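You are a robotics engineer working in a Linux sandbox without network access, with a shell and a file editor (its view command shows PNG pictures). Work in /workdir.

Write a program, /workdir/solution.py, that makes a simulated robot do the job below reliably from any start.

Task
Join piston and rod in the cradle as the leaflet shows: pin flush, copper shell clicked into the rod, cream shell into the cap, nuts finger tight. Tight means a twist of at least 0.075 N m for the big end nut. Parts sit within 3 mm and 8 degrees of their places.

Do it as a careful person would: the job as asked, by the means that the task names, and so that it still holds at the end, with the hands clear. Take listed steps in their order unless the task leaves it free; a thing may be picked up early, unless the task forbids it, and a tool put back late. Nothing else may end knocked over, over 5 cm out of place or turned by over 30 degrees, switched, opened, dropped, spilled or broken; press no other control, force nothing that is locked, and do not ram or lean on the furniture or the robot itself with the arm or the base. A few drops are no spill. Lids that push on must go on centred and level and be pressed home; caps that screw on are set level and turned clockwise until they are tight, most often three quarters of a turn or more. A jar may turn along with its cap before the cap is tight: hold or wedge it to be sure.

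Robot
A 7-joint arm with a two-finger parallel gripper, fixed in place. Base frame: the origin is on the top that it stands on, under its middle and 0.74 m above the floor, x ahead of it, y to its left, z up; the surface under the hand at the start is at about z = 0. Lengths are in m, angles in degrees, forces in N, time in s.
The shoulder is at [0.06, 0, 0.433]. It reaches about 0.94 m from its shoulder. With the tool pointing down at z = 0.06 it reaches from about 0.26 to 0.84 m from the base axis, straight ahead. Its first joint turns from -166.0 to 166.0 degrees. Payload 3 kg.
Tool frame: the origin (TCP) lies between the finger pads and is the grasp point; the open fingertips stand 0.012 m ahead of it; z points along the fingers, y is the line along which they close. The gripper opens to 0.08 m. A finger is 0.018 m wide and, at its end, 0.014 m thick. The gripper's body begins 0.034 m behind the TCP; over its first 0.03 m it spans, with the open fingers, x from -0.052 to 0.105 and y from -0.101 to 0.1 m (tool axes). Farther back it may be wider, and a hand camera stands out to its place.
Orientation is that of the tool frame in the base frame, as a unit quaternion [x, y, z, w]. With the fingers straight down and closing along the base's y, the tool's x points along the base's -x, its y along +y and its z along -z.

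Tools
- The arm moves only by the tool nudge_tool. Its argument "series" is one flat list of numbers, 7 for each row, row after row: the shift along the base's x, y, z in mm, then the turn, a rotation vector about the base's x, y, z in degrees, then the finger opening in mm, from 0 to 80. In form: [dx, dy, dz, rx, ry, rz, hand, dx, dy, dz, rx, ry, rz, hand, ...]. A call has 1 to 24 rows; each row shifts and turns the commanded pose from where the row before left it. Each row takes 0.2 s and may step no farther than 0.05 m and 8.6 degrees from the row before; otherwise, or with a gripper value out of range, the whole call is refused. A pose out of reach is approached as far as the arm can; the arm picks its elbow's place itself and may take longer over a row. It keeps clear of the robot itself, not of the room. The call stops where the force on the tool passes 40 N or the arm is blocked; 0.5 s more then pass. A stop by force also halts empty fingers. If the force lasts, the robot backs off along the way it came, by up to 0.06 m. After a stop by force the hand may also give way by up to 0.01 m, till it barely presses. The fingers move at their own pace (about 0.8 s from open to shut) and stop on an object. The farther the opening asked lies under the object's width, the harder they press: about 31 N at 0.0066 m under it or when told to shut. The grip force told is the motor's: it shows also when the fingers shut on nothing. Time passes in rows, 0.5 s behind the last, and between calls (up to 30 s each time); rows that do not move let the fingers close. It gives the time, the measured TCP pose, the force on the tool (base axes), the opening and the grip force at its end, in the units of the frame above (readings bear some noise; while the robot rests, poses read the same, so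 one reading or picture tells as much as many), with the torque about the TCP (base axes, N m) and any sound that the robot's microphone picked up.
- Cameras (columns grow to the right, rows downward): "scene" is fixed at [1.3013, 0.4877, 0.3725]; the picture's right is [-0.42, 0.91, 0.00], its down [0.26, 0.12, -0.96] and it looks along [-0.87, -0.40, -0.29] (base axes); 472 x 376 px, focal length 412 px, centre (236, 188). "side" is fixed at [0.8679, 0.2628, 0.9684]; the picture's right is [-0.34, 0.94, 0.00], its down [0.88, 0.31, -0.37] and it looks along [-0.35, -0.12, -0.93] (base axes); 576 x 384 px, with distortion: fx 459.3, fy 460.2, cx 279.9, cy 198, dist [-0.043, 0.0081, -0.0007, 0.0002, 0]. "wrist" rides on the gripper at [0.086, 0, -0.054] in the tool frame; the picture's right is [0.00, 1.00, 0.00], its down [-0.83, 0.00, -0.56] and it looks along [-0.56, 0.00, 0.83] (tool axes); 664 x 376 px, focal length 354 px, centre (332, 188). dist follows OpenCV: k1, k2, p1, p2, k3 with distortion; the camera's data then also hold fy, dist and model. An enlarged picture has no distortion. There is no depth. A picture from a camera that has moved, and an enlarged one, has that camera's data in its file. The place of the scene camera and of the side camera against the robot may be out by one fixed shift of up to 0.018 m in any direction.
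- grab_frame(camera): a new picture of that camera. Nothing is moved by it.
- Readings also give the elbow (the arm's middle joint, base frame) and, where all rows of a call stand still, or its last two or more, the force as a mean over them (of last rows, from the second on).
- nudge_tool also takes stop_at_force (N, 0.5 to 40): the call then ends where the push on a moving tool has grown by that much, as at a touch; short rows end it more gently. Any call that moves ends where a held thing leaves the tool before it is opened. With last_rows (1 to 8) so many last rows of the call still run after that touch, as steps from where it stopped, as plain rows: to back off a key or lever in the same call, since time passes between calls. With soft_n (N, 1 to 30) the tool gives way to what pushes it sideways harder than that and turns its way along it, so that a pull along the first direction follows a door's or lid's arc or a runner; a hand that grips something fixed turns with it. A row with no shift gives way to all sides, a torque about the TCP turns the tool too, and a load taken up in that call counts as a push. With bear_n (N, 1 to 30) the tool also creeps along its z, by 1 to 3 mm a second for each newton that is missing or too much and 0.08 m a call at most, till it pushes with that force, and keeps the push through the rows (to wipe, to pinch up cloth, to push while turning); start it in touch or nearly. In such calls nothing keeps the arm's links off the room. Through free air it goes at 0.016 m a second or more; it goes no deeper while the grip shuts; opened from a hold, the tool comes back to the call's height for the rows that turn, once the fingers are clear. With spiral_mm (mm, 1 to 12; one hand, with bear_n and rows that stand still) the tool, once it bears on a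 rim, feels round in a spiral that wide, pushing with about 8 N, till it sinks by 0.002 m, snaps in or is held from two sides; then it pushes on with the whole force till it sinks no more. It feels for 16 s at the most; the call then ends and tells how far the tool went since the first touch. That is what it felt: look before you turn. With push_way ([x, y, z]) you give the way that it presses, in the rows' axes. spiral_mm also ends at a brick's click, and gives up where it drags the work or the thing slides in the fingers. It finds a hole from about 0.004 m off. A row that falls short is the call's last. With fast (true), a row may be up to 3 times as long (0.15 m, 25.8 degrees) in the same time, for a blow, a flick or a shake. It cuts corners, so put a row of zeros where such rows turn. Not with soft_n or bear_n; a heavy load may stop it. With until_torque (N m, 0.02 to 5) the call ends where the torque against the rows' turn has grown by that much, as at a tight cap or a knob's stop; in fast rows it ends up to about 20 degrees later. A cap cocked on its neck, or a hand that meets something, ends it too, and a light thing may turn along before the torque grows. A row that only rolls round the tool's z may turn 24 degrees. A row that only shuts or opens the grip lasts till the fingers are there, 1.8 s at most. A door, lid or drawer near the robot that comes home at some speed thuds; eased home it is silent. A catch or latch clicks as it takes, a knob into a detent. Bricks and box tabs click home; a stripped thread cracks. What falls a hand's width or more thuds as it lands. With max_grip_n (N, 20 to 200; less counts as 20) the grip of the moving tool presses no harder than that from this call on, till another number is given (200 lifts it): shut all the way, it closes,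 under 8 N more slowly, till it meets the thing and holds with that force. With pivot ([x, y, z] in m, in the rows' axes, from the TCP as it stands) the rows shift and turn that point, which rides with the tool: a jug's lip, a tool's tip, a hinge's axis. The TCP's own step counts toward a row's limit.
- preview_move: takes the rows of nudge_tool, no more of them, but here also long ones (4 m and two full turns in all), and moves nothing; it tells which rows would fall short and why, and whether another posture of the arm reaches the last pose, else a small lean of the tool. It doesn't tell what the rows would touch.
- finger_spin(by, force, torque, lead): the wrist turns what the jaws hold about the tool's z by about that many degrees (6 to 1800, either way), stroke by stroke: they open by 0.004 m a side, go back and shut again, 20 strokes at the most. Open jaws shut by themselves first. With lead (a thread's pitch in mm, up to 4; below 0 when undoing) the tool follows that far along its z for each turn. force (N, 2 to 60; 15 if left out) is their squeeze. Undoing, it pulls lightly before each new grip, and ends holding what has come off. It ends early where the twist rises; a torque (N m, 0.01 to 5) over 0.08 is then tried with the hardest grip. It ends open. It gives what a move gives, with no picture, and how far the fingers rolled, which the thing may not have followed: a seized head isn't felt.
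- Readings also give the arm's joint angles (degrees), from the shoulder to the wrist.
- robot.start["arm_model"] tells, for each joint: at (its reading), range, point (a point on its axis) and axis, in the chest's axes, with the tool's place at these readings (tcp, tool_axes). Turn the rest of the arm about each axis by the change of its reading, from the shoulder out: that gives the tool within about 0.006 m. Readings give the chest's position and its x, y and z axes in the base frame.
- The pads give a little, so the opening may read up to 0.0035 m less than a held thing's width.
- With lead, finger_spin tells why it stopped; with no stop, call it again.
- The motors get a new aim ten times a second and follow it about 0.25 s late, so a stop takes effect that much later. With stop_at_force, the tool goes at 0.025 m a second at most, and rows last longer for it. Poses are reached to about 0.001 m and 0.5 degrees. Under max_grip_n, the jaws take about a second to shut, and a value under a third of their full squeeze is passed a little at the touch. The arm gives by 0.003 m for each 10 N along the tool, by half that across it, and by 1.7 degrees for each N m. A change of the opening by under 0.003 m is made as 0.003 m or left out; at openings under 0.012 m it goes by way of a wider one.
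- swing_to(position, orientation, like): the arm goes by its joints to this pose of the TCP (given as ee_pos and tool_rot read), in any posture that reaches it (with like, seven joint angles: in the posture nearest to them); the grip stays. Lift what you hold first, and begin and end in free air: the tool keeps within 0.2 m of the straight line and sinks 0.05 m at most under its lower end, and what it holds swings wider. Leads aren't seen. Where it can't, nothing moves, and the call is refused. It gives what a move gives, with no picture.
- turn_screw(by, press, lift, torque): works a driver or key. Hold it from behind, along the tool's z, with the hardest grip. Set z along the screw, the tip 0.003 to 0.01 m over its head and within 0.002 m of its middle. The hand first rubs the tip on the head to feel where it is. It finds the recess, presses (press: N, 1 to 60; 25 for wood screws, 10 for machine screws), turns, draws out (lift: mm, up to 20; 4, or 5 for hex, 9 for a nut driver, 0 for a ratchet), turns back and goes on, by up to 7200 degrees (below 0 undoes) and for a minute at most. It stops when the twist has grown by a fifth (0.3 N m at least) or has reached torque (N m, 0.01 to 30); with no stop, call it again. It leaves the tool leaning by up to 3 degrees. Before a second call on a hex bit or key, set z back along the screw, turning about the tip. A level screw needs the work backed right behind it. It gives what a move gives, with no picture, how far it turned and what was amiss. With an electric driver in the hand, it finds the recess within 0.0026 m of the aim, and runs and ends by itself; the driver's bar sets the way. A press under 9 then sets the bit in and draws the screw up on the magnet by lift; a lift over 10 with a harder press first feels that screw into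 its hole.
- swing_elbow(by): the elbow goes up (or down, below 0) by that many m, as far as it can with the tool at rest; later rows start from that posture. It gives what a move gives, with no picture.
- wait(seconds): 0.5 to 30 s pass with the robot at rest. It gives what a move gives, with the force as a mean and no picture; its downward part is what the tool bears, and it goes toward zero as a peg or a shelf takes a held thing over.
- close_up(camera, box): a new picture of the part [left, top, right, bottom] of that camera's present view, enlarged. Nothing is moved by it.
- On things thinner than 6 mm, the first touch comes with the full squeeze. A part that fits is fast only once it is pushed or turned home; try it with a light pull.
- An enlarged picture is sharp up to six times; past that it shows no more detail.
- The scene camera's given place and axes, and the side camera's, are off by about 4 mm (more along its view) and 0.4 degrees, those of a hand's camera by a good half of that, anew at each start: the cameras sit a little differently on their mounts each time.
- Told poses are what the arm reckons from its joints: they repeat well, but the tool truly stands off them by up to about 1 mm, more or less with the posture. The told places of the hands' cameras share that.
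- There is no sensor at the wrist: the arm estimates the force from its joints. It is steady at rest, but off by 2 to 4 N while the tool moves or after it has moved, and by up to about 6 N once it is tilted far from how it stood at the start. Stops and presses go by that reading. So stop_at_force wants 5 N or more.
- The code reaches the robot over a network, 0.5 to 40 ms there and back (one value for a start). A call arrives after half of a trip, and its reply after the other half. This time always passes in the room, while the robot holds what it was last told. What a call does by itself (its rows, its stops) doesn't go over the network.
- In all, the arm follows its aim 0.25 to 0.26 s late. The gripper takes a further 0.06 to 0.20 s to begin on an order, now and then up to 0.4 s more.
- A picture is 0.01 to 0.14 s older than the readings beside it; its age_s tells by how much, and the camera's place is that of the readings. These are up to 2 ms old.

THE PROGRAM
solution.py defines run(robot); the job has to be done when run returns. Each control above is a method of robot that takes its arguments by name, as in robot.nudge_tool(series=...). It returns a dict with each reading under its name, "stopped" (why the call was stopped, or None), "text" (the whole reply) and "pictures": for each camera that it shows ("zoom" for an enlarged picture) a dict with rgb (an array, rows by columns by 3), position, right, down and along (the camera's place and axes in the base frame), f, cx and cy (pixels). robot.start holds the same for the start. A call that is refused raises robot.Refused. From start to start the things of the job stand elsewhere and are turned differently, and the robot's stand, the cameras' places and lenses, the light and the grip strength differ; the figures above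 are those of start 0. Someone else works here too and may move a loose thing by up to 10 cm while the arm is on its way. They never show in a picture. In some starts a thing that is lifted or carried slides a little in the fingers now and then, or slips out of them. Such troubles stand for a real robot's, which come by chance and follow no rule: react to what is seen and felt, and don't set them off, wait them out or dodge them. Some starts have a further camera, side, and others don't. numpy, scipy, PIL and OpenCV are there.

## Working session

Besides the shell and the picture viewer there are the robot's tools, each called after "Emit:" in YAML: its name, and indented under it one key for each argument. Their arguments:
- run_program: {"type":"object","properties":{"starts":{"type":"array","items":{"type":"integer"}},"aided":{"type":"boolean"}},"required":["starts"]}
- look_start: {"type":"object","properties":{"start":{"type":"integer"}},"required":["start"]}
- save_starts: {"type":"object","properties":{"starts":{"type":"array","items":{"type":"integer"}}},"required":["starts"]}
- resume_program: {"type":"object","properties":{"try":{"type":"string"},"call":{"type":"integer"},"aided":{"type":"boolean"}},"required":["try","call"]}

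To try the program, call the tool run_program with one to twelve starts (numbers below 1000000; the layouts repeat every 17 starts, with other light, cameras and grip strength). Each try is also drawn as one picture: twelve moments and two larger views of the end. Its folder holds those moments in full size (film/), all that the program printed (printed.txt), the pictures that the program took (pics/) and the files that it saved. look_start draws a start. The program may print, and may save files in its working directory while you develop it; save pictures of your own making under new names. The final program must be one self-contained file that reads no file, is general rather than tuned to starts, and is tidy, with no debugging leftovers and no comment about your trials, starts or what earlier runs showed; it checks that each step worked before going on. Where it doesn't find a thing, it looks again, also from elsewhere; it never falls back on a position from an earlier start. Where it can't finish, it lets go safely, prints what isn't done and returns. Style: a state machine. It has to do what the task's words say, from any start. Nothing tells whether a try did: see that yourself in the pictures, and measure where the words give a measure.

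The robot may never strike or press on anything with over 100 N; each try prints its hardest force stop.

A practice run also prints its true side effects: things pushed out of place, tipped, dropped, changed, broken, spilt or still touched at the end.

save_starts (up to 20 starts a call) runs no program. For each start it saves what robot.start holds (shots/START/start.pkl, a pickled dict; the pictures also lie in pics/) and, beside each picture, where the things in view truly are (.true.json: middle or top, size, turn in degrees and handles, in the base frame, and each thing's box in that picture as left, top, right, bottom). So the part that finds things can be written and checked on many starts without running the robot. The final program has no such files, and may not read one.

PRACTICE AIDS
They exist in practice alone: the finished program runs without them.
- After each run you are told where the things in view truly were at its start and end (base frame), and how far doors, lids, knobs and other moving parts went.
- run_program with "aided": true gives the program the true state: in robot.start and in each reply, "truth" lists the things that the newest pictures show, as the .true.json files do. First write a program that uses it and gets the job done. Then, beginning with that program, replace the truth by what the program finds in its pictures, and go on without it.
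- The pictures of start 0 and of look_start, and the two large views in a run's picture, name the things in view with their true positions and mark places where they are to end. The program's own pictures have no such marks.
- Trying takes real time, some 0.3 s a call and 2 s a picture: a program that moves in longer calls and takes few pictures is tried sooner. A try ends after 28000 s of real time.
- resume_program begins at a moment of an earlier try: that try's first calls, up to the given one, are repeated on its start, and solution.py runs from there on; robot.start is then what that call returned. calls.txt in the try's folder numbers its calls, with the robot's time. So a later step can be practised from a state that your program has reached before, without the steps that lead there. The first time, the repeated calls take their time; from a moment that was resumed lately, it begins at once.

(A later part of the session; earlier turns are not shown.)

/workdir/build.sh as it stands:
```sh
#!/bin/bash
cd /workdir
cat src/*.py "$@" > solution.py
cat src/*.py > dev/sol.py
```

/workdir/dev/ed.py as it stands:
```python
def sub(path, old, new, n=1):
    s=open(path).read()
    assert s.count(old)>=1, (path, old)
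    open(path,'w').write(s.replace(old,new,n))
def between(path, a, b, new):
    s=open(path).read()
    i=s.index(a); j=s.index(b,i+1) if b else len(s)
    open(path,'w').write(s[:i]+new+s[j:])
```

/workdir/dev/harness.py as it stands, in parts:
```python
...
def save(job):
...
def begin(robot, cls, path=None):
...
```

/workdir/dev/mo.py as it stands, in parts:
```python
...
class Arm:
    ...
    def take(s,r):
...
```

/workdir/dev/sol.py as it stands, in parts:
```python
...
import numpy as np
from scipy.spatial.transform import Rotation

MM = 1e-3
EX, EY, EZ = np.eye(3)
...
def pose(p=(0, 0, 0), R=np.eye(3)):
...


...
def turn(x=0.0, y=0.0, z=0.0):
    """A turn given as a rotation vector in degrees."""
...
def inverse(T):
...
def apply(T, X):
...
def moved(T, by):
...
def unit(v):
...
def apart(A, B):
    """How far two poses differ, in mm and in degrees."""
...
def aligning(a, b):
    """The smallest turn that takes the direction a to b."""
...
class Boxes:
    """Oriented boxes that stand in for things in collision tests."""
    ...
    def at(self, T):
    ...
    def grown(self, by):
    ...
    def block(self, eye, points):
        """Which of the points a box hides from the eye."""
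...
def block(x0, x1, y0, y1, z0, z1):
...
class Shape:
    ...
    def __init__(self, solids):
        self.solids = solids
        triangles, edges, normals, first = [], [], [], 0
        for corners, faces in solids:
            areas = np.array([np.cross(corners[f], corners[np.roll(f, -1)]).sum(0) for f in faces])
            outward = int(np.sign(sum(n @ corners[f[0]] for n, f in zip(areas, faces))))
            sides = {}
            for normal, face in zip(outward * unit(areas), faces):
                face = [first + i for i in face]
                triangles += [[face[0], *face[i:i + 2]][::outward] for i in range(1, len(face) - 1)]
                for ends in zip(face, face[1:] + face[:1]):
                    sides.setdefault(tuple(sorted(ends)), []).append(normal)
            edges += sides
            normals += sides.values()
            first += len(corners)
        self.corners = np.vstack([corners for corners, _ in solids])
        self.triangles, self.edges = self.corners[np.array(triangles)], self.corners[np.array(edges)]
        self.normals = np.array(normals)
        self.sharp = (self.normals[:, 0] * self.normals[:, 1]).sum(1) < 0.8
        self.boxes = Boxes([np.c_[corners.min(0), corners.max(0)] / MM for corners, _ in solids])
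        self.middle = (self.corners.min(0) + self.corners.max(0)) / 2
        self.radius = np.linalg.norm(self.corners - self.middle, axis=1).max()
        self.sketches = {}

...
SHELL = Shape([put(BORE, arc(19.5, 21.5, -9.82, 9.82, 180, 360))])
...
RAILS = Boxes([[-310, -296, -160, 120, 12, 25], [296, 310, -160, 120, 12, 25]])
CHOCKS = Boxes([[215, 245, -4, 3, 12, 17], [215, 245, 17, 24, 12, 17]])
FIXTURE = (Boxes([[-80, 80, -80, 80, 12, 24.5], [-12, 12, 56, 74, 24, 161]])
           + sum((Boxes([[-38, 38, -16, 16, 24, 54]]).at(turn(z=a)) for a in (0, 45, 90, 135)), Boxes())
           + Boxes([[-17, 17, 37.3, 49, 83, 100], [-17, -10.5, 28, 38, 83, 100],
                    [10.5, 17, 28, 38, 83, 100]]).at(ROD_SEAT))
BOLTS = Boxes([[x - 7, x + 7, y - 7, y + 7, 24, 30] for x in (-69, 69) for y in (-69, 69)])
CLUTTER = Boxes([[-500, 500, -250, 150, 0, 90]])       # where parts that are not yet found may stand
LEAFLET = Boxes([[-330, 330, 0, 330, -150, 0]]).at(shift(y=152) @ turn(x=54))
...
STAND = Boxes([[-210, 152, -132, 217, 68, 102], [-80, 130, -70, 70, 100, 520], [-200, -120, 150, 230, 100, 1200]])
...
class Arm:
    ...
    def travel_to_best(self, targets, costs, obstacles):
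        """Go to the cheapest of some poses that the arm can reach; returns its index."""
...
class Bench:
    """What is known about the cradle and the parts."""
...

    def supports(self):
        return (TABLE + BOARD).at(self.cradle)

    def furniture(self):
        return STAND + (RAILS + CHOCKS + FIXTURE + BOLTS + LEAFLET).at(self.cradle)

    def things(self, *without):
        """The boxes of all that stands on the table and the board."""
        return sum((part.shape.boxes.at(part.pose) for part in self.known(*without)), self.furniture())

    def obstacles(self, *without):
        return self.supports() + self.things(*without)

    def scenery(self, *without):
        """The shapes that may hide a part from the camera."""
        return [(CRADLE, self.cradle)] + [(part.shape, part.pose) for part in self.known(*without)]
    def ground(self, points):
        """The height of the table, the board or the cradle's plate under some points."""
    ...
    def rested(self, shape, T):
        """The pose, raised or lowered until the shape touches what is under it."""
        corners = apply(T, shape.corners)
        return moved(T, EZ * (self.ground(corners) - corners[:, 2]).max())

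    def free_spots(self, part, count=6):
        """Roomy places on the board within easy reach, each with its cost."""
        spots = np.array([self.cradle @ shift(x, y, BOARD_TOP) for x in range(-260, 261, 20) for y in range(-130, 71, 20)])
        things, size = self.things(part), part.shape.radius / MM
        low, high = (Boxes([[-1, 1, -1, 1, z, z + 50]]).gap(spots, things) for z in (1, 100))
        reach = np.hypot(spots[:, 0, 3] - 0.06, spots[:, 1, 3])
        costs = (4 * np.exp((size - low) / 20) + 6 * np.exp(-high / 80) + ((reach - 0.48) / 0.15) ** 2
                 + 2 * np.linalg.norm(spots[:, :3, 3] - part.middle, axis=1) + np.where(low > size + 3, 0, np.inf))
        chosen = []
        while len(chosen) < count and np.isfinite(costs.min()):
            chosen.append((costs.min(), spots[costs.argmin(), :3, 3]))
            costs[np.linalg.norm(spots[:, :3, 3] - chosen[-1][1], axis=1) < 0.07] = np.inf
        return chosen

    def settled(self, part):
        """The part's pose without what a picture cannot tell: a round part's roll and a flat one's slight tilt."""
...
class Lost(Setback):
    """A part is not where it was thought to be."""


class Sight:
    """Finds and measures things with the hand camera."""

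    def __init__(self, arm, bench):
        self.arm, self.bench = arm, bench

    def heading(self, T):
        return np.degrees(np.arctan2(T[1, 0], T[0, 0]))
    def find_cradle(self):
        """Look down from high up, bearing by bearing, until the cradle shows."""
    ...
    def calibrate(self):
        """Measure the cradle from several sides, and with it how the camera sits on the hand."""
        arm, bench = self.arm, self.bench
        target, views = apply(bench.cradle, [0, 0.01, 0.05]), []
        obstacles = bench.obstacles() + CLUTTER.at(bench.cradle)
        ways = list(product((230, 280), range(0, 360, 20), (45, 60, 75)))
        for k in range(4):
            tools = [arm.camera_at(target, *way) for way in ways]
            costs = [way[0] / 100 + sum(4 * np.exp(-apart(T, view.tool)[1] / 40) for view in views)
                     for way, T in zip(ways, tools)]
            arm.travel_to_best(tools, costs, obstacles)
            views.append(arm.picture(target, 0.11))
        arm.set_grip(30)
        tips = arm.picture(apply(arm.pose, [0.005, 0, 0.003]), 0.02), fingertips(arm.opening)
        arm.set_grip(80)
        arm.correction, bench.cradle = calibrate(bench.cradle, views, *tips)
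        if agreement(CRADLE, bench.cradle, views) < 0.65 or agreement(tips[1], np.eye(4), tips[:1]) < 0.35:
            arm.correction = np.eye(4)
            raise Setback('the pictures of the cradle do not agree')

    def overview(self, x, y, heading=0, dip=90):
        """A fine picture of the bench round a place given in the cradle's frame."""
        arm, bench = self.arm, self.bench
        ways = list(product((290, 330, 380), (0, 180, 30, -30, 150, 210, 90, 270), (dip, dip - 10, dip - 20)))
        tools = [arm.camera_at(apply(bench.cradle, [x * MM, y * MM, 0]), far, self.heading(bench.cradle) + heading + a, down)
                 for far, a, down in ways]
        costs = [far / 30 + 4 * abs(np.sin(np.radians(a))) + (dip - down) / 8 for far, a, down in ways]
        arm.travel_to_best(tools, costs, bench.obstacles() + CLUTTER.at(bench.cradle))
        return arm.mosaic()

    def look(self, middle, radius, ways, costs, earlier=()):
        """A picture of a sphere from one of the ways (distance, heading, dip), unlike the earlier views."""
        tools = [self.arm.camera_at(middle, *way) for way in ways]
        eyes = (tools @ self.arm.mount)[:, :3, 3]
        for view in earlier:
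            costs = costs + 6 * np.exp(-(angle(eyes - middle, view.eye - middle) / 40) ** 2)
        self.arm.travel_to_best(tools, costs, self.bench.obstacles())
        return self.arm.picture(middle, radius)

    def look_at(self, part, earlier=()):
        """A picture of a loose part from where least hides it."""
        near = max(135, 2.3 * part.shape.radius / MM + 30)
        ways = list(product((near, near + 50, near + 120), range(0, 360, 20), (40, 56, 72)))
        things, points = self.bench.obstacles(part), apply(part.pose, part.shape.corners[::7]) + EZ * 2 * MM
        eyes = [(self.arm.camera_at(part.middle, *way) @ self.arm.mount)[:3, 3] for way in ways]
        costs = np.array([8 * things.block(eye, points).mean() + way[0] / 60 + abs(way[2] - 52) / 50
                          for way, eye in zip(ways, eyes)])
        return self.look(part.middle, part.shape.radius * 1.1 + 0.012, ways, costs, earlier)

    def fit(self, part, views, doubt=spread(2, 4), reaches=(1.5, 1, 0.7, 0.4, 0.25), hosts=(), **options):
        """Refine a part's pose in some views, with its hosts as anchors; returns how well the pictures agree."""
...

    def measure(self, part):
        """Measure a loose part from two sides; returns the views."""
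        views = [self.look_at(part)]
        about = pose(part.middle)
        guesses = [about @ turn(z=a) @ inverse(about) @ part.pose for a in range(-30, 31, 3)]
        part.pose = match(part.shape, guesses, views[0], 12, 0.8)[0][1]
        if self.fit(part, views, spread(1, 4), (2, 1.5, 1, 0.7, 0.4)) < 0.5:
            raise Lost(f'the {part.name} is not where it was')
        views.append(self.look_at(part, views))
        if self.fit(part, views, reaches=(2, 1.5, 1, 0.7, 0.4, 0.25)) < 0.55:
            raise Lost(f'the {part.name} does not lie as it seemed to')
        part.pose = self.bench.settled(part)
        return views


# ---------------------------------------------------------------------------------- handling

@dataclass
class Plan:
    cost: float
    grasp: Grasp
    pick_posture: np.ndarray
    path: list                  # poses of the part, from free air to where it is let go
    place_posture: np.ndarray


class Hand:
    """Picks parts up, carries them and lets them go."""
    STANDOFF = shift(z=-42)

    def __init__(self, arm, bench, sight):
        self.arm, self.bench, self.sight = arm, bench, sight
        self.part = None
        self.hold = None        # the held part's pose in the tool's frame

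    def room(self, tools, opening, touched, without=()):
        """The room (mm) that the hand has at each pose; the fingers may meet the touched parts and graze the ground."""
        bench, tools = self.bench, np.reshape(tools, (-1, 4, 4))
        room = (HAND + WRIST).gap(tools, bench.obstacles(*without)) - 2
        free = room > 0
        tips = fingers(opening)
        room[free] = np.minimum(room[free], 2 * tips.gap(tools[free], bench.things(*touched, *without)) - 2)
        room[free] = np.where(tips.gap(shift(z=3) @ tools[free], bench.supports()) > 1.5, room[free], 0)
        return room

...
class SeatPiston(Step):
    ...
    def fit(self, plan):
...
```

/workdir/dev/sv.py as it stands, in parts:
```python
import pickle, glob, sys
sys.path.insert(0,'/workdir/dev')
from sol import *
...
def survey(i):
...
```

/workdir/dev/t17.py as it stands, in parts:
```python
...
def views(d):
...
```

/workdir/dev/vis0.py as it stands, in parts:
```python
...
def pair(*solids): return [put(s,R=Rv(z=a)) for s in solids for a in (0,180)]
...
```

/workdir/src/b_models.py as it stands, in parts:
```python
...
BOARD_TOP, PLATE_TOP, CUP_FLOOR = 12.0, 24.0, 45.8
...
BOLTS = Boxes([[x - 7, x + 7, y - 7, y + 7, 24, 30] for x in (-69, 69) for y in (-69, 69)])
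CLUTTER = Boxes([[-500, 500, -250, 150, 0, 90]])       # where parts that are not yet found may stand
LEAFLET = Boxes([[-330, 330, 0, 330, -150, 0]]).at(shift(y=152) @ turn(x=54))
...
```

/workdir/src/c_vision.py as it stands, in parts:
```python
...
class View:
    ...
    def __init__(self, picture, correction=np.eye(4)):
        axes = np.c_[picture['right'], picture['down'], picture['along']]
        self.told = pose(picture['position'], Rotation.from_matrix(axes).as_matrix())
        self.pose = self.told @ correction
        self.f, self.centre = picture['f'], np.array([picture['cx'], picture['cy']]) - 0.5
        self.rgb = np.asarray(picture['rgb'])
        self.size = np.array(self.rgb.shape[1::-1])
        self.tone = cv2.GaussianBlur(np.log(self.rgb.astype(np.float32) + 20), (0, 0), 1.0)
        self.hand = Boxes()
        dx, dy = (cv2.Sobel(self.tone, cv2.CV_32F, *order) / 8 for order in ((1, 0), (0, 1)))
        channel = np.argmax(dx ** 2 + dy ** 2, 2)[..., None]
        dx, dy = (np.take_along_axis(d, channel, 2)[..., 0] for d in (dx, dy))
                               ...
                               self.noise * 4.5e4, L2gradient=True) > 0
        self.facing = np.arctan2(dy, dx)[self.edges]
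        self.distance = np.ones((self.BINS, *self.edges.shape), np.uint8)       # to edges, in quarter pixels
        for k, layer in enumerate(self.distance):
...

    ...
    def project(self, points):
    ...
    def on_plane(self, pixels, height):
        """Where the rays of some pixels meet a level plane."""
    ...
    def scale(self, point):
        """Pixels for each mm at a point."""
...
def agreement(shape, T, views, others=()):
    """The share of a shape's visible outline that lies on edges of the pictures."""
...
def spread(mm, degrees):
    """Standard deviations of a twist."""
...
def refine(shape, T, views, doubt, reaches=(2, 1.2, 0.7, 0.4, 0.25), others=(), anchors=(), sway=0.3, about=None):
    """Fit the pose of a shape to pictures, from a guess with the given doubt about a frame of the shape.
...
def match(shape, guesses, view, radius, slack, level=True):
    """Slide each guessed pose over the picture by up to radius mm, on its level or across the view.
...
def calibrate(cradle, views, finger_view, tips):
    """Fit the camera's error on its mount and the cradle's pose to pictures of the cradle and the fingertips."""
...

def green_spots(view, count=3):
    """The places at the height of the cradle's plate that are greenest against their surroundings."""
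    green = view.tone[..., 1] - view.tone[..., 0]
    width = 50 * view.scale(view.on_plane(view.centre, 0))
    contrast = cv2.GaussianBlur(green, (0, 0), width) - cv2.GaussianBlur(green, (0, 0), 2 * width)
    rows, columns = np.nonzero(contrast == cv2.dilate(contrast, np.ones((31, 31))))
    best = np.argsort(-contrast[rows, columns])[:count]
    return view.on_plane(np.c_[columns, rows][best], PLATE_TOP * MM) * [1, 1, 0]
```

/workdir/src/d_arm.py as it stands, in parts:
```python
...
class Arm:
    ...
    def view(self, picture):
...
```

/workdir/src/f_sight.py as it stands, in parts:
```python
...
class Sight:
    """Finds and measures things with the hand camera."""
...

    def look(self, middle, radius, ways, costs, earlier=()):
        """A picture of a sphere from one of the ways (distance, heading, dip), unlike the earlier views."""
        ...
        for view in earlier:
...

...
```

View /tmp/m.png

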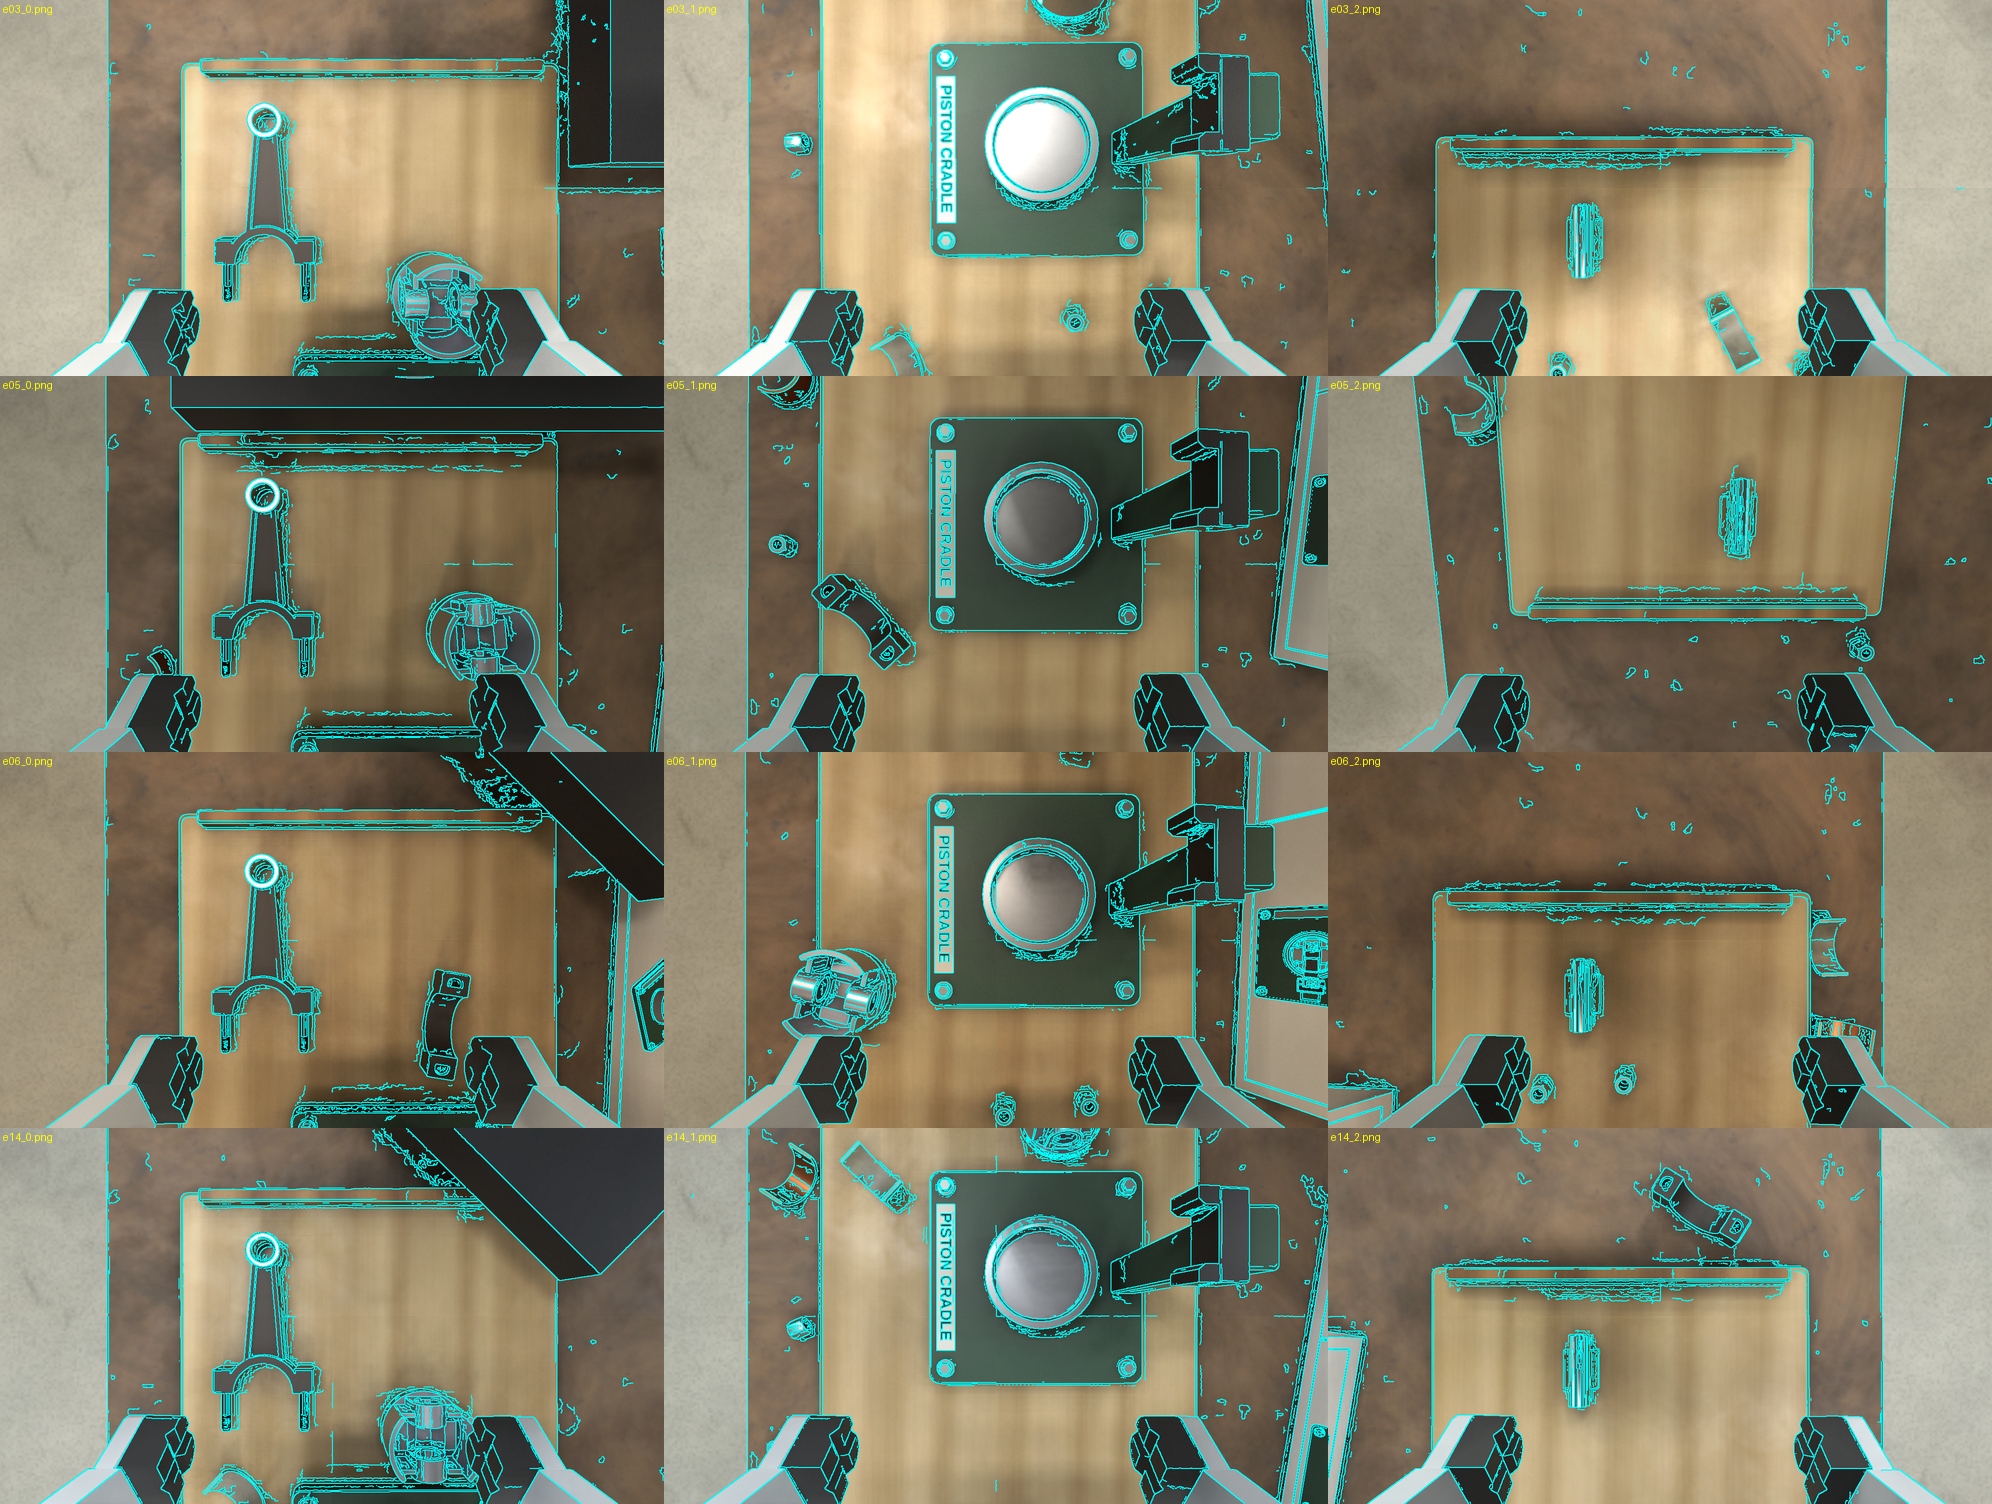

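```bash
cd /workdir; cat > /tmp/e.py <<'E'
import sys; sys.path.insert(0,'/workdir/dev')
from ed import *
V='/workdir/src/c_vision.py'
sub(V,'''        self.facing = np.arctan2(dy, dx)[self.edges]
''','''        self.facing, self.strength = np.arctan2(dy, dx)[self.edges], np.hypot(dx, dy)[self.edges] / self.noise
''')
sub(V,'''def green_spots(view, count=3):
    """The places at the height of the cradle's plate that are greenest against their surroundings."""
    green = view.tone[..., 1] - view.tone[..., 0]
    width = 50 * view.scale(view.on_plane(view.centre, 0))
    contrast = cv2.GaussianBlur(green, (0, 0), width) - cv2.GaussianBlur(green, (0, 0), 2 * width)
    rows, columns = np.nonzero(contrast == cv2.dilate(contrast, np.ones((31, 31))))
    best = np.argsort(-contrast[rows, columns])[:count]
    return view.on_plane(np.c_[columns, rows][best], PLATE_TOP * MM) * [1, 1, 0]
''','''def peaks(field, width, count):
    """The pixels and heights of the highest peaks of a field."""
    rows, columns = np.nonzero((field > 0) & (field == cv2.dilate(field, np.ones((int(width) | 1,) * 2, np.uint8))))
    best = np.argsort(-field[rows, columns])[:count]
    return np.c_[columns, rows][best], field[rows, columns][best]


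def green_spots(view, count=3):
    """The places at the height of the cradle's plate that are greenest against their surroundings."""
    green = view.tone[..., 1] - view.tone[..., 0]
    width = 50 * view.scale(view.on_plane(view.centre, 0))
    contrast = cv2.GaussianBlur(green, (0, 0), width) - cv2.GaussianBlur(green, (0, 0), 2 * width)
    return view.on_plane(peaks(contrast, 31, count)[0], PLATE_TOP * MM) * [1, 1, 0]


def busy_spots(view, chosen, radius, count):
    """The pixels round which the chosen edges of a picture run in most directions, and how busy it is there."""
    width, cell = 0.55 * radius / MM * view.scale(view.on_plane(view.centre, 0)), 4
    rows, columns = np.array(np.nonzero(view.edges)) // cell
    weights = chosen * np.clip(view.strength / 15, 0, 1)
    sums = np.zeros((*(view.size[::-1] // cell + 1), 3))
    np.add.at(sums, (rows, columns), weights[:, None] * np.cos(np.outer(view.facing, [0, 2, 2]) - [0, 0, np.pi / 2]))
    sums = cv2.GaussianBlur(sums, (0, 0), width / cell, borderType=cv2.BORDER_CONSTANT)
    pixels, heights = peaks(sums[..., 0] - np.hypot(sums[..., 1], sums[..., 2]), 2 * width / cell, count)
    return (pixels + 0.5) * cell, heights * width / cell ** 2


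def attitudes(shape, ups=None):
    """Poses about a shape's middle, turned all round each of some upward directions; by default, all that differ."""
    step = np.clip(0.22 / shape.radius, 3, 15)
    if ups is None:
        step, height = max(step, 10), np.linspace(-0.995, 0.995, 240)
        around = np.arange(len(height)) * np.pi * (3 - np.sqrt(5))
        ups = np.c_[np.sqrt(1 - height ** 2)[:, None] * np.c_[np.cos(around), np.sin(around)], height]
        ups = ups[ups[:, 1] > 0]
    yaws = [turn(z=a) for a in np.arange(0, 360, step)]
    return [T for up in ups for T in yaws @ (aligning(up, EZ) @ pose(-shape.middle))]
''')
S='/workdir/src/f_sight.py'
sub(S,'''    def look(self, middle''','''    def unexplained(self, view):
        """Which edges of a picture lie where parts can be, and belong to nothing that is known."""
        bench, pixels = self.bench, np.argwhere(view.edges)[:, ::-1]
        points = view.on_plane(pixels, bench.ground(view.on_plane(pixels, 0.01))[:, None] + 4 * MM)
        known = (bench.things() + LABEL.at(bench.cradle) + view.hand.grown(2).at(view.pose)).grown(3)
        x, y, _ = apply(inverse(bench.cradle), points).T / MM
        return (abs(x) < 590) & (-232 < y) & (y < 160) & ~known.block(view.eye, points)

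    def candidates(self, part, view, guesses, radius, count=3):
        """The likeliest unlike poses of a part, within radius mm of the guesses, each with its agreement."""
        shape, others, unlike = part.shape, self.bench.scenery(part), []
        for _, T in match(shape, guesses, view, radius, 1.0)[:150]:
            if len(unlike) < count and all(apart(T @ twin, other)[1] > 20 for other in unlike for twin in part.twins):
                unlike.append(T)
        poses = [refine(shape, T, [view], spread(4, 6), (1.5, 1, 0.7, 0.4), others, sway=0) for T in unlike]
        return sorted(((agreement(shape, T, [view], others), T) for T in poses), key=lambda pair: -pair[0])

    def look(self, middle''')
M='/workdir/src/b_models.py'
sub(M,'CLUTTER =','LABEL = Boxes([[-55, 55, -75, -61, 24, 27]])\nCLUTTER =')
E
python3 /tmp/e.py; ./build.sh; cd dev; cat > t18.py <<'E'
from t17 import *
NAMES={'slipper piston':'piston','forged rod':'rod','big end cap':'cap','copper rod shell':'copper','cream cap shell':'cream','big end nut':'nut','bright piston pin':'pin'}
def truth(i): return [(NAMES[t['name']],np.array(t['centre'])) for t in lay.things(i) if t['name'] in NAMES]
def near(i,p):
    n,c=min(truth(i),key=lambda t:np.linalg.norm((t[1]-p)[:2])); d=np.linalg.norm((c-p)[:2])*1000
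    return f'{n}:{d:.0f}' if d<60 else '-'
if __name__=='__main__':
  for i in map(int,sys.argv[1:]):
    d=survey(i); vs=views(d); b=Bench(); b.cradle=d['cradle']; s=Sight(None,b); print('==',i)
    for part in [b.piston,b.rod,b.cap,b.pin,b.copper,b.cream,*b.nuts]:
        t=time.time(); res=[]
        spots=[(h,v,px) for v in vs for px,h in zip(*busy_spots(v,s.unexplained(v),part.shape.radius,3))]
        spots.sort(key=lambda x:-x[0]); t1=time.time()
        for h,v,px in spots[:6]:
            spot=v.on_plane(px,0.025)
            g=[b.rested(part.shape,moved(T,spot)) for T in attitudes(part.shape,[r[2,:3] for r in part.rests])]
            sc,T=s.candidates(part,v,g,max(0.6*part.shape.radius/MM,10),2)[0]
            res.append((sc,T,h,near(i,spot),near(i,apply(T,part.shape.middle))))
        sc,T,*_=max(res,key=lambda r:r[0])
        if sc>0.55: part.pose=T
        print(f'{part.name:12s} {t1-t:.1f} {time.time()-t1:.1f}s',' | '.join(f'{r[2]:.2f} {r[3]} {r[0]:.2f} {r[4]}' for r in res))
E
python3 t18.py 3 5 8 9 14
```

```text
== 3
piston       0.3 1.2s 3.08 piston:10 0.81 piston:0 | 2.27 rod:26 0.28 rod:47 | 1.69 - 0.13 - | 1.39 nut:11 0.15 nut:7 | 1.17 cream:2 0.26 cream:10 | 1.13 piston:30 0.45 piston:24
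rod          0.4 6.4s 2.06 rod:33 0.83 rod:0 | 0.84 cream:7 0.23 cream:14 | 0.74 nut:11 0.13 nut:7 | 0.64 pin:49 0.40 - | 0.53 nut:6 0.10 nut:33 | 0.44 nut:17 0.26 pin:43
cap          0.4 1.5s 1.32 nut:11 0.26 nut:22 | 1.16 cream:2 0.56 cream:4 | 0.93 nut:3 0.10 nut:26 | 0.75 nut:9 0.12 nut:27 | 0.65 pin:51 0.26 - | 0.64 cream:16 0.42 cream:3
pin          0.5 0.6s 1.75 nut:13 0.34 nut:14 | 1.28 nut:3 0.24 nut:21 | 1.05 nut:9 0.47 nut:3 | 0.52 pin:45 0.36 pin:29 | 0.43 - 0.54 - | 0.31 - 0.63 -
copper shell 0.4 0.9s 1.83 nut:13 0.32 nut:22 | 1.35 nut:3 0.14 nut:14 | 1.11 nut:9 0.28 nut:5 | 0.48 pin:45 0.26 pin:56 | 0.47 pin:30 0.35 pin:12 | 0.45 - 0.46 -
cream shell  0.5 0.8s 1.83 nut:13 0.32 nut:22 | 1.35 nut:3 0.14 nut:14 | 1.11 nut:9 0.28 nut:5 | 0.48 pin:45 0.26 pin:56 | 0.47 pin:30 0.35 pin:12 | 0.45 - 0.46 -
first nut    0.4 0.5s 1.72 nut:17 0.61 nut:4 | 1.68 nut:2 0.84 nut:0 | 1.55 nut:6 0.75 nut:2 | 0.87 pin:27 0.54 pin:20 | 0.59 - 0.35 - | 0.52 pin:27 0.50 pin:22
second nut   0.5 0.5s 1.72 nut:17 0.61 nut:4 | 0.87 pin:27 0.54 pin:20 | 0.59 - 0.35 - | 0.52 pin:27 0.50 pin:22 | 0.28 - 0.46 - | 0.19 - 0.19 -
== 5
piston       0.3 1.1s 2.49 piston:10 0.82 piston:1 | 2.14 rod:27 0.25 rod:47 | 2.05 - 0.19 rod:57 | 1.95 cap:30 0.13 cap:9 | 1.64 cream:14 0.21 cream:5 | 1.48 cap:29 0.22 cap:25
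rod          0.4 6.3s 1.98 rod:33 0.80 rod:0 | 1.71 cap:23 0.16 cap:34 | 1.06 copper:26 0.13 copper:15 | 1.03 cream:13 0.20 cream:15 | 0.49 pin:35 0.22 - | 0.24 piston:31 0.14 piston:46
cap          0.4 1.7s 1.92 cap:29 0.75 cap:1 | 1.60 cream:14 0.25 cream:5 | 1.49 copper:25 0.30 copper:6 | 1.44 cap:27 0.75 cap:1 | 0.54 pin:32 0.30 pin:8 | 0.25 nut:32 0.21 nut:52
pin          0.4 0.6s 1.70 cream:14 0.30 cream:11 | 1.31 nut:10 0.42 nut:21 | 1.24 copper:25 0.21 copper:27 | 0.66 pin:29 0.46 pin:12 | 0.39 pin:25 0.59 pin:8 | 0.31 - 0.64 -
copper shell 0.4 0.9s 1.66 cream:14 0.55 cream:1 | 1.38 nut:10 0.27 nut:24 | 1.17 copper:25 0.92 copper:8 | 0.69 pin:29 0.41 pin:13 | 0.41 pin:25 0.37 pin:9 | 0.21 - 0.56 rod:47
cream shell  0.5 0.9s 1.66 cream:14 0.55 cream:1 | 1.38 nut:10 0.27 nut:24 | 0.69 pin:29 0.41 pin:13 | 0.41 pin:25 0.37 pin:9 | 0.21 - 0.56 rod:47 | 0.14 - 0.28 -
first nut    0.4 0.6s 1.65 nut:9 0.71 nut:2 | 1.23 pin:29 0.60 pin:24 | 0.78 cream:24 0.31 cream:14 | 0.77 pin:26 0.50 pin:19 | 0.19 - 0.17 - | 0.14 - 0.11 -
second nut   0.5 0.6s 1.23 pin:29 0.60 pin:24 | 0.78 cream:24 0.31 cream:14 | 0.77 pin:26 0.50 pin:19 | 0.19 - 0.17 - | 0.14 - 0.11 - | 0.13 - 0.28 -
== 8
piston       0.3 1.2s 3.08 piston:9 0.79 piston:0 | 2.08 rod:26 0.41 rod:46 | 1.83 - 0.18 rod:57 | 1.79 cap:11 0.18 cap:8 | 1.72 copper:3 0.25 copper:24 | 0.93 nut:5 0.16 nut:29
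rod          0.4 6.6s 1.98 rod:34 0.83 rod:1 | 1.57 cap:6 0.14 cap:44 | 1.27 copper:7 0.37 copper:11 | 0.56 cream:14 0.33 cream:6 | 0.55 pin:52 0.37 - | 0.55 nut:13 0.21 nut:54
cap          0.4 1.6s 1.82 cap:9 0.25 cap:9 | 1.68 copper:3 0.35 copper:21 | 0.89 nut:5 0.12 nut:13 | 0.87 cream:9 0.58 cream:3 | 0.67 nut:1 0.45 nut:26 | 0.57 pin:48 0.34 -
pin          0.4 0.6s 1.81 copper:1 0.42 copper:4 | 1.54 cap:15 0.39 cap:25 | 1.17 nut:4 0.38 nut:14 | 1.08 cap:27 0.48 cap:33 | 0.50 pin:46 0.37 pin:31 | 0.49 pin:31 0.40 pin:14
copper shell 0.4 0.8s 1.80 copper:1 0.96 copper:13 | 1.47 cap:15 0.34 cap:3 | 1.23 nut:4 0.54 nut:9 | 1.08 cap:27 0.43 cap:12 | 0.50 pin:30 0.39 pin:16 | 0.50 - 0.35 -
cream shell  0.4 0.8s 1.47 cap:15 0.34 cap:3 | 1.23 nut:4 0.54 nut:9 | 1.08 cap:27 0.43 cap:12 | 0.50 pin:30 0.39 pin:16 | 0.50 copper:27 0.56 copper:19 | 0.50 - 0.35 -
first nut    0.4 0.6s 1.51 nut:2 0.80 nut:1 | 1.49 nut:1 0.83 nut:1 | 0.97 cap:26 0.32 cap:22 | 0.89 pin:28 0.61 pin:21 | 0.66 - 0.33 - | 0.50 pin:26 0.56 pin:21
second nut   0.4 0.6s 1.51 nut:2 0.80 nut:1 | 0.97 cap:26 0.32 cap:22 | 0.95 cap:24 0.28 cap:13 | 0.89 pin:28 0.61 pin:21 | 0.66 - 0.33 - | 0.50 pin:26 0.56 pin:21
== 9
piston       0.3 1.0s 3.78 piston:8 0.38 piston:22 | 1.97 rod:25 0.28 rod:46 | 1.85 cap:20 0.20 cap:11 | 1.71 - 0.24 rod:45 | 1.49 cap:29 0.12 cap:7 | 0.90 cream:14 0.25 cream:17
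rod          0.3 6.0s 3.70 piston:8 0.20 piston:12 | 1.86 rod:31 0.84 rod:0 | 0.64 cream:25 0.27 pin:39 | 0.55 pin:45 0.33 - | 0.50 cream:16 0.48 cream:12 | 0.36 - 0.26 -
cap          0.3 1.5s 3.88 piston:8 0.42 piston:20 | 1.84 cap:19 0.78 cap:1 | 0.87 cream:14 0.44 cream:1 | 0.62 cream:5 0.41 cream:3 | 0.56 - 0.29 - | 0.55 pin:47 0.36 -
pin          0.4 0.5s 3.04 piston:14 0.42 piston:21 | 1.09 nut:2 0.26 nut:17 | 1.04 cream:15 0.38 cream:5 | 0.68 - 0.45 - | 0.61 cream:15 0.48 cream:12 | 0.50 pin:30 0.48 pin:14
copper shell 0.4 0.8s 2.87 piston:14 0.44 piston:21 | 1.15 nut:2 0.39 nut:20 | 1.06 cream:15 0.93 cream:1 | 0.70 - 0.34 - | 0.61 cream:15 0.87 cream:1 | 0.51 pin:28 0.38 pin:12
cream shell  0.4 0.8s 2.87 piston:14 0.44 piston:21 | 1.15 nut:2 0.39 nut:20 | 0.70 - 0.34 - | 0.51 pin:28 0.38 pin:12 | 0.47 nut:3 0.17 nut:13 | 0.32 - 0.43 -
first nut    0.4 0.5s 1.66 nut:2 0.85 nut:1 | 1.39 piston:43 0.43 piston:38 | 1.32 piston:14 0.52 piston:20 | 1.04 pin:27 0.58 pin:20 | 0.71 - 0.41 - | 0.38 pin:27 0.58 pin:22
second nut   0.4 0.5s 1.39 piston:43 0.43 piston:38 | 1.32 piston:14 0.52 piston:20 | 1.20 piston:19 0.34 piston:14 | 1.04 pin:27 0.58 pin:20 | 0.71 - 0.41 - | 0.38 pin:27 0.58 pin:22
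== 14
piston       0.3 1.1s 4.22 piston:11 0.87 piston:1 | 2.72 copper:18 0.16 copper:12 | 2.48 rod:24 0.34 rod:44 | 2.40 piston:23 0.51 piston:16 | 2.21 - 0.18 - | 1.75 cap:28 0.23 cap:9
rod          0.4 5.5s 2.52 rod:49 0.45 rod:2 | 2.30 copper:27 0.12 cream:11 | 1.56 cap:7 0.23 cap:58 | 0.23 - 0.18 - | 0.12 piston:52 0.20 piston:35
cap          0.4 1.5s 2.68 copper:18 0.24 copper:14 | 2.49 rod:24 0.51 rod:28 | 2.12 - 0.37 rod:38 | 1.70 cream:7 0.49 cream:4 | 1.70 cap:28 0.79 cap:2 | 1.67 cap:28 0.79 cap:2
pin          0.4 0.5s 2.85 copper:20 0.45 copper:12 | 2.61 - 0.47 rod:57 | 2.38 rod:19 0.44 rod:36 | 2.09 nut:12 0.40 nut:22 | 1.71 cream:10 0.43 cream:2 | 1.18 cream:13 0.56 cream:6
copper shell 0.4 0.8s 2.86 copper:20 0.98 copper:1 | 2.67 - 0.41 rod:50 | 2.25 rod:18 0.48 rod:32 | 2.18 nut:12 0.27 nut:18 | 1.67 rod:41 0.52 rod:53 | 0.86 pin:40 0.27 pin:49
cream shell  0.4 0.8s 2.67 - 0.41 rod:50 | 2.25 rod:18 0.48 rod:32 | 2.18 nut:12 0.27 nut:18 | 1.67 rod:41 0.52 rod:53 | 0.86 pin:40 0.27 pin:49 | 0.34 pin:27 0.51 pin:11
first nut    0.4 0.5s 2.08 nut:16 0.72 nut:5 | 1.97 rod:57 0.44 rod:48 | 1.76 - 0.44 - | 1.71 cream:57 0.38 cream:58 | 1.42 pin:25 0.55 pin:18 | 0.58 pin:29 0.49 pin:23
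second nut   0.4 0.6s 1.97 rod:57 0.44 rod:48 | 1.76 - 0.44 - | 1.71 cream:57 0.38 cream:58 | 1.42 pin:25 0.55 pin:18 | 0.58 pin:29 0.49 pin:23 | 0.58 cream:18 0.74 cream:22
```

```bash
cd /workdir; cat > /tmp/e.py <<'E'
import sys; sys.path.insert(0,'/workdir/dev')
from ed import *
V='/workdir/src/c_vision.py'
sub(V,"peaks(sums[..., 0] - np.hypot(sums[..., 1], sums[..., 2]), 2","peaks(sums[..., 0] - 0.75 * np.hypot(sums[..., 1], sums[..., 2]), 2")
sub(V,'''def attitudes(''','''def redness(view, T):
    """How much redder than blue a shell looks."""
    points = [(x, 20.5 * np.cos(a), -20.5 * np.sin(a)) for x in (-6, 0, 6) for a in np.linspace(0.2, np.pi - 0.2, 15)]
    x, y = np.clip(view.project(apply(T, np.array(points) * MM)), 0, view.size - 1).astype(int).T
    return np.median(view.tone[y, x, 0] - view.tone[y, x, 2])


def attitudes(''')
M='/workdir/src/b_models.py'
sub(M,'LABEL = Boxes([[-55, 55, -75, -61, 24, 27]])\n','LINES = Boxes([[-55, 55, -75, -61, 24, 27], [-310, 310, -170, -169, 0, 14], [-310, 310, 129, 130, 0, 14]])\n')
B='/workdir/src/e_bench.py'
sub(B,'''    def furniture(self):
        return STAND + (RAILS + CHOCKS + FIXTURE + BOLTS + LEAFLET).at(self.cradle)

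    def things(self, *without):
        """The boxes of all that stands on the table and the board."""
        return sum((part.shape.boxes.at(part.pose) for part in self.known(*without)), self.furniture())

    def obstacles(self, *without):
        return self.supports() + self.things(*without)
''','''    def things(self, *without):
        """The boxes of all that is known to stand on the table and the board."""
        furniture = STAND + (RAILS + FIXTURE + BOLTS + LEAFLET).at(self.cradle)
        return sum((part.shape.boxes.at(part.pose) for part in self.known(*without)), furniture)

    def obstacles(self, *without):
        """All that the arm has to keep off, with the room that missing parts might take."""
        return self.supports() + self.things(*without) + (CLUTTER if self.missing() else CHOCKS).at(self.cradle)
''')
sub(B,'''    def supports(self):''','''    def missing(self):
        return [part for part in self.parts if part.pose is None and not part.fitted]

    def supports(self):''')
sub(B,'''    def free_spots(''','''    def lying(self, part, spot, anyhow=False):
        """The poses in which a part may lie at a spot: in one of its rests or, if asked for, tilted as well."""
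        ups = None if anyhow else [rest[2, :3] for rest in part.rests]
        return self.rested(part.shape, pose(spot) @ attitudes(part.shape, ups))

    def free_spots(''')
sub(B,'''        """The pose, raised or lowered until the shape touches what is under it."""
        corners = apply(T, shape.corners)
        return moved(T, EZ * (self.ground(corners) - corners[:, 2]).max())
''','''        """One or more poses, raised or lowered until the shape touches what is under it."""
        corners = shape.hull @ np.swapaxes(T[..., :3, :3], -1, -2) + T[..., None, :3, 3]
        T = T.copy()
        T[..., 2, 3] += (self.ground(corners) - corners[..., 2]).max(-1)
        return T
''')
sub(V,"    return [T for up in ups for T in yaws @ (aligning(up, EZ) @ pose(-shape.middle))]","    return np.concatenate([yaws @ (aligning(up, EZ) @ pose(-shape.middle)) for up in ups])")
G='/workdir/src/a_geometry.py'
sub(G,"from scipy.spatial.transform","from scipy.spatial import ConvexHull\nfrom scipy.spatial.transform")
sub(G,"        self.middle = (self.corners.min","        self.hull = self.corners[ConvexHull(self.corners).vertices]\n        self.middle = (self.corners.min")
S='/workdir/src/f_sight.py'
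sub(S,"obstacles = bench.obstacles() + CLUTTER.at(bench.cradle)\n        ways","ways")
sub(S,"arm.travel_to_best(tools, costs, obstacles)\n            views","arm.travel_to_best(tools, costs, bench.obstacles())\n            views")
sub(S,"bench.obstacles() + CLUTTER.at(bench.cradle))","bench.obstacles())")
sub(S,"LABEL.at","LINES.at")
sub(S,"        self.arm, self.bench = arm, bench\n","        self.arm, self.bench = arm, bench\n        self.overviews = []\n")
sub(S,"match(shape, guesses, view, radius, 1.0)[:150]","match(shape, guesses, view, radius, max(1, shape.radius / MM / 30))[:150]")
sub(S,"spread(4, 6), (1.5, 1, 0.7, 0.4), others","spread(4, 6), (2, 1.5, 1, 0.7, 0.4), others")
sub(S,"things, points = self.bench.obstacles(part), apply","things, points = self.bench.supports() + self.bench.things(part), apply")
sub(S,"(near, near + 50, near + 120), range","(near, near + 50, near + 120, near + 180), range")
between(S,'    def measure(self, part):',None,'''    def measure(self, part):
        """Measure a loose part from two sides; returns the views."""
        views, middle, results = [self.look_at(part)], part.middle, []
        turned = [pose(middle) @ turn(z=a) @ pose(-middle) @ part.pose for a in range(-30, 31, 3)]
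        for anyhow in (False, True):
            guesses = self.bench.lying(part, middle, anyhow) if anyhow else turned
            for score, T in self.candidates(part, views[0], guesses, 15):
                print('   cand', anyhow, round(score, 2))
                if score > 0.5:
                    part.pose = T
                    if len(views) == 1:
                        views.append(self.look_at(part, views))
                    ray = unit(part.middle - views[0].eye) * MM
                    part.pose = match(part.shape, [moved(T, ray * k) for k in range(-24, 25)], views[1], 2, 0.8)[0][1]
                    results.append((self.fit(part, views, reaches=(2, 1.5, 1, 0.7, 0.4, 0.25)), part.pose))
            score, part.pose = max(results, key=lambda result: result[0], default=(0, part.pose))
            if score > 0.8:
                break
        if score < 0.58 or part.shape is SHELL and (redness(views[0], part.pose) > 0.6) != (part is self.bench.copper):
            raise Lost(part, 'is not where it seemed to be')
        part.pose = self.bench.settled(part)
        return views

    def sightings(self, part, views):
        """Where a part may lie, going by some overviews: the likeliest first, and tilted poses last."""
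        spots = [(busy, view, view.on_plane(pixel, 0.025)) for view in views
                 for pixel, busy in zip(*busy_spots(view, self.unexplained(view), part.shape.radius, 4))]
        spots.sort(key=lambda spot: -spot[0])
        radius, tried = max(0.7 * part.shape.radius / MM, 14), []
        for anyhow, count in ((False, 12), (True, 4)):
            found = [self.candidates(part, view, self.bench.lying(part, spot, anyhow), radius, 2)[0]
                     for busy, view, spot in spots[:count] if busy > 0.2 * spots[0][0]]
            print(part.name, anyhow, np.array([s for s, _ in found]))
            for score, T in sorted(found, key=lambda pair: -pair[0]):
                middle = apply(T, part.shape.middle)
                if score > 0.6 and all(np.linalg.norm(middle - other) > 0.015 for other in tried):
                    tried.append(middle)
                    yield T

    def search(self, part, views):
        """Look closely wherever some overviews seem to show a part; returns whether it was there."""
        for part.pose in self.sightings(part, views):
            try:
                self.measure(part)
                return True
            except Lost:
                part.pose = None
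        return False
''')
sub(S,'''    """A part is not where it was thought to be."""
''','''    """A part is not where it was thought to be."""

    def __init__(self, part, how):
        super().__init__(f'the {part.name} {how}')
        part.pose = None
''')
sub('/workdir/src/g_hand.py',"min(room[free], 2 * tips","min(room[free], 2 * tips") if False else None
sub('/workdir/src/g_hand.py',"bench.things(*touched, *without)) - 2)","bench.things(*touched, *without) + CHOCKS.at(bench.cradle)) - 2)")
E
python3 /tmp/e.py; cat > dev/r6.py <<'E'
NAMES={'slipper piston':'piston','forged rod':'rod','big end cap':'cap','copper rod shell':'copper','cream cap shell':'cream','big end nut':'nut','bright piston pin':'pin'}
def run(robot):
    job = begin(robot, Dev); b = job.bench
    sys.path.insert(0, '/workdir/dev'); import lay
    try:
        job.sight.find_cradle(); job.sight.calibrate()
        views = [job.sight.overview(x, -40) for x in (-260, -130, 0, 130, 260, 390)]
        out = []
        for p in [b.piston, b.rod, b.cap, b.pin, b.copper, b.cream, *b.nuts]:
            t = time.process_time()
            ok = job.sight.search(p, views)
            if ok:
                c = min((t for i in range(17) for t in lay.things(i) if NAMES.get(t['name'], '?') in p.name), key=lambda t: np.linalg.norm(t['centre'] - p.middle))
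                out.append(f"{p.name[:7]} {np.round((p.middle - c['centre']) * 1000, 1)} up{p.pose[2, :3]} {time.process_time() - t:.0f}s")
            else: out.append(p.name + ' NOT FOUND')
        save(job)
        print('\n'.join(out))
    except Exception:
        print(traceback.format_exc())
E
cat >> dev/harness.py <<'E'
import builtins
_log = []
def print(*a, show=False):
    open('log.txt', 'a').write(' '.join(map(str, a)) + '\n')
    if show: builtins.print(*a)
_redness = redness
def redness(v, T):
    r = _redness(v, T); print('redness', round(float(r), 2)); return r
E
./build.sh dev/harness.py dev/r6.py; cd dev; sed -i 's/^                print(.   cand.*//' sol.py; python3 t18.py 14 | cut -c1-200
```

```text
== 14
piston       0.3 0.8s 4.25 piston:11 0.87 piston:1 | 2.71 piston:24 0.47 piston:17 | 2.58 rod:22 0.29 rod:45 | 2.42 - 0.16 - | 2.38 copper:19 0.19 copper:7 | 1.81 cap:27 0.23 cap:9
rod          0.4 1.1s 2.77 rod:37 0.82 rod:2 | 2.24 copper:29 0.14 cream:11 | 1.67 cap:8 0.23 - | 1.48 pin:25 0.31 - | 0.23 - 0.17 - | 0.11 piston:56 0.18 piston:54
cap          0.5 1.1s 2.38 copper:19 0.28 copper:14 | 1.77 cap:25 0.78 cap:2 | 1.75 cap:25 0.79 cap:2 | 1.72 cream:7 0.51 cream:4 | 1.65 pin:7 0.31 pin:4 | 1.51 nut:12 0.19 nut:25
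pin          0.5 0.6s 2.37 copper:23 0.42 copper:12 | 1.87 nut:15 0.42 nut:24 | 1.77 cream:13 0.48 cream:28 | 1.65 pin:10 0.91 pin:3 | 1.26 cream:13 0.55 cream:6 | 0.70 cream:35 0.38 cream:20
copper shell 0.5 0.8s 2.35 copper:23 0.98 copper:1 | 1.93 nut:15 0.25 nut:16 | 1.76 cream:15 0.97 cream:1 | 1.27 cream:13 0.72 cream:2 | 0.67 cream:35 0.49 cream:50 | 0.30 pin:14 0.71 pin:4
cream shell  0.4 0.8s 1.93 nut:15 0.25 nut:16 | 1.76 cream:15 0.97 cream:1 | 1.27 cream:13 0.72 cream:2 | 0.67 cream:35 0.49 cream:50 | 0.30 pin:14 0.71 pin:4 | 0.27 - 0.16 -
first nut    0.5 0.5s 1.66 nut:13 0.71 nut:5 | 0.60 cream:49 0.56 cream:49 | 0.41 pin:18 0.40 pin:11 | 0.35 - 0.26 - | 0.35 - 0.26 - | 0.34 - 0.18 -
second nut   0.4 0.5s 0.60 cream:49 0.56 cream:49 | 0.41 pin:18 0.40 pin:11 | 0.35 - 0.26 - | 0.35 - 0.26 - | 0.34 - 0.18 - | 0.34 pin:18 0.56 pin:9
```

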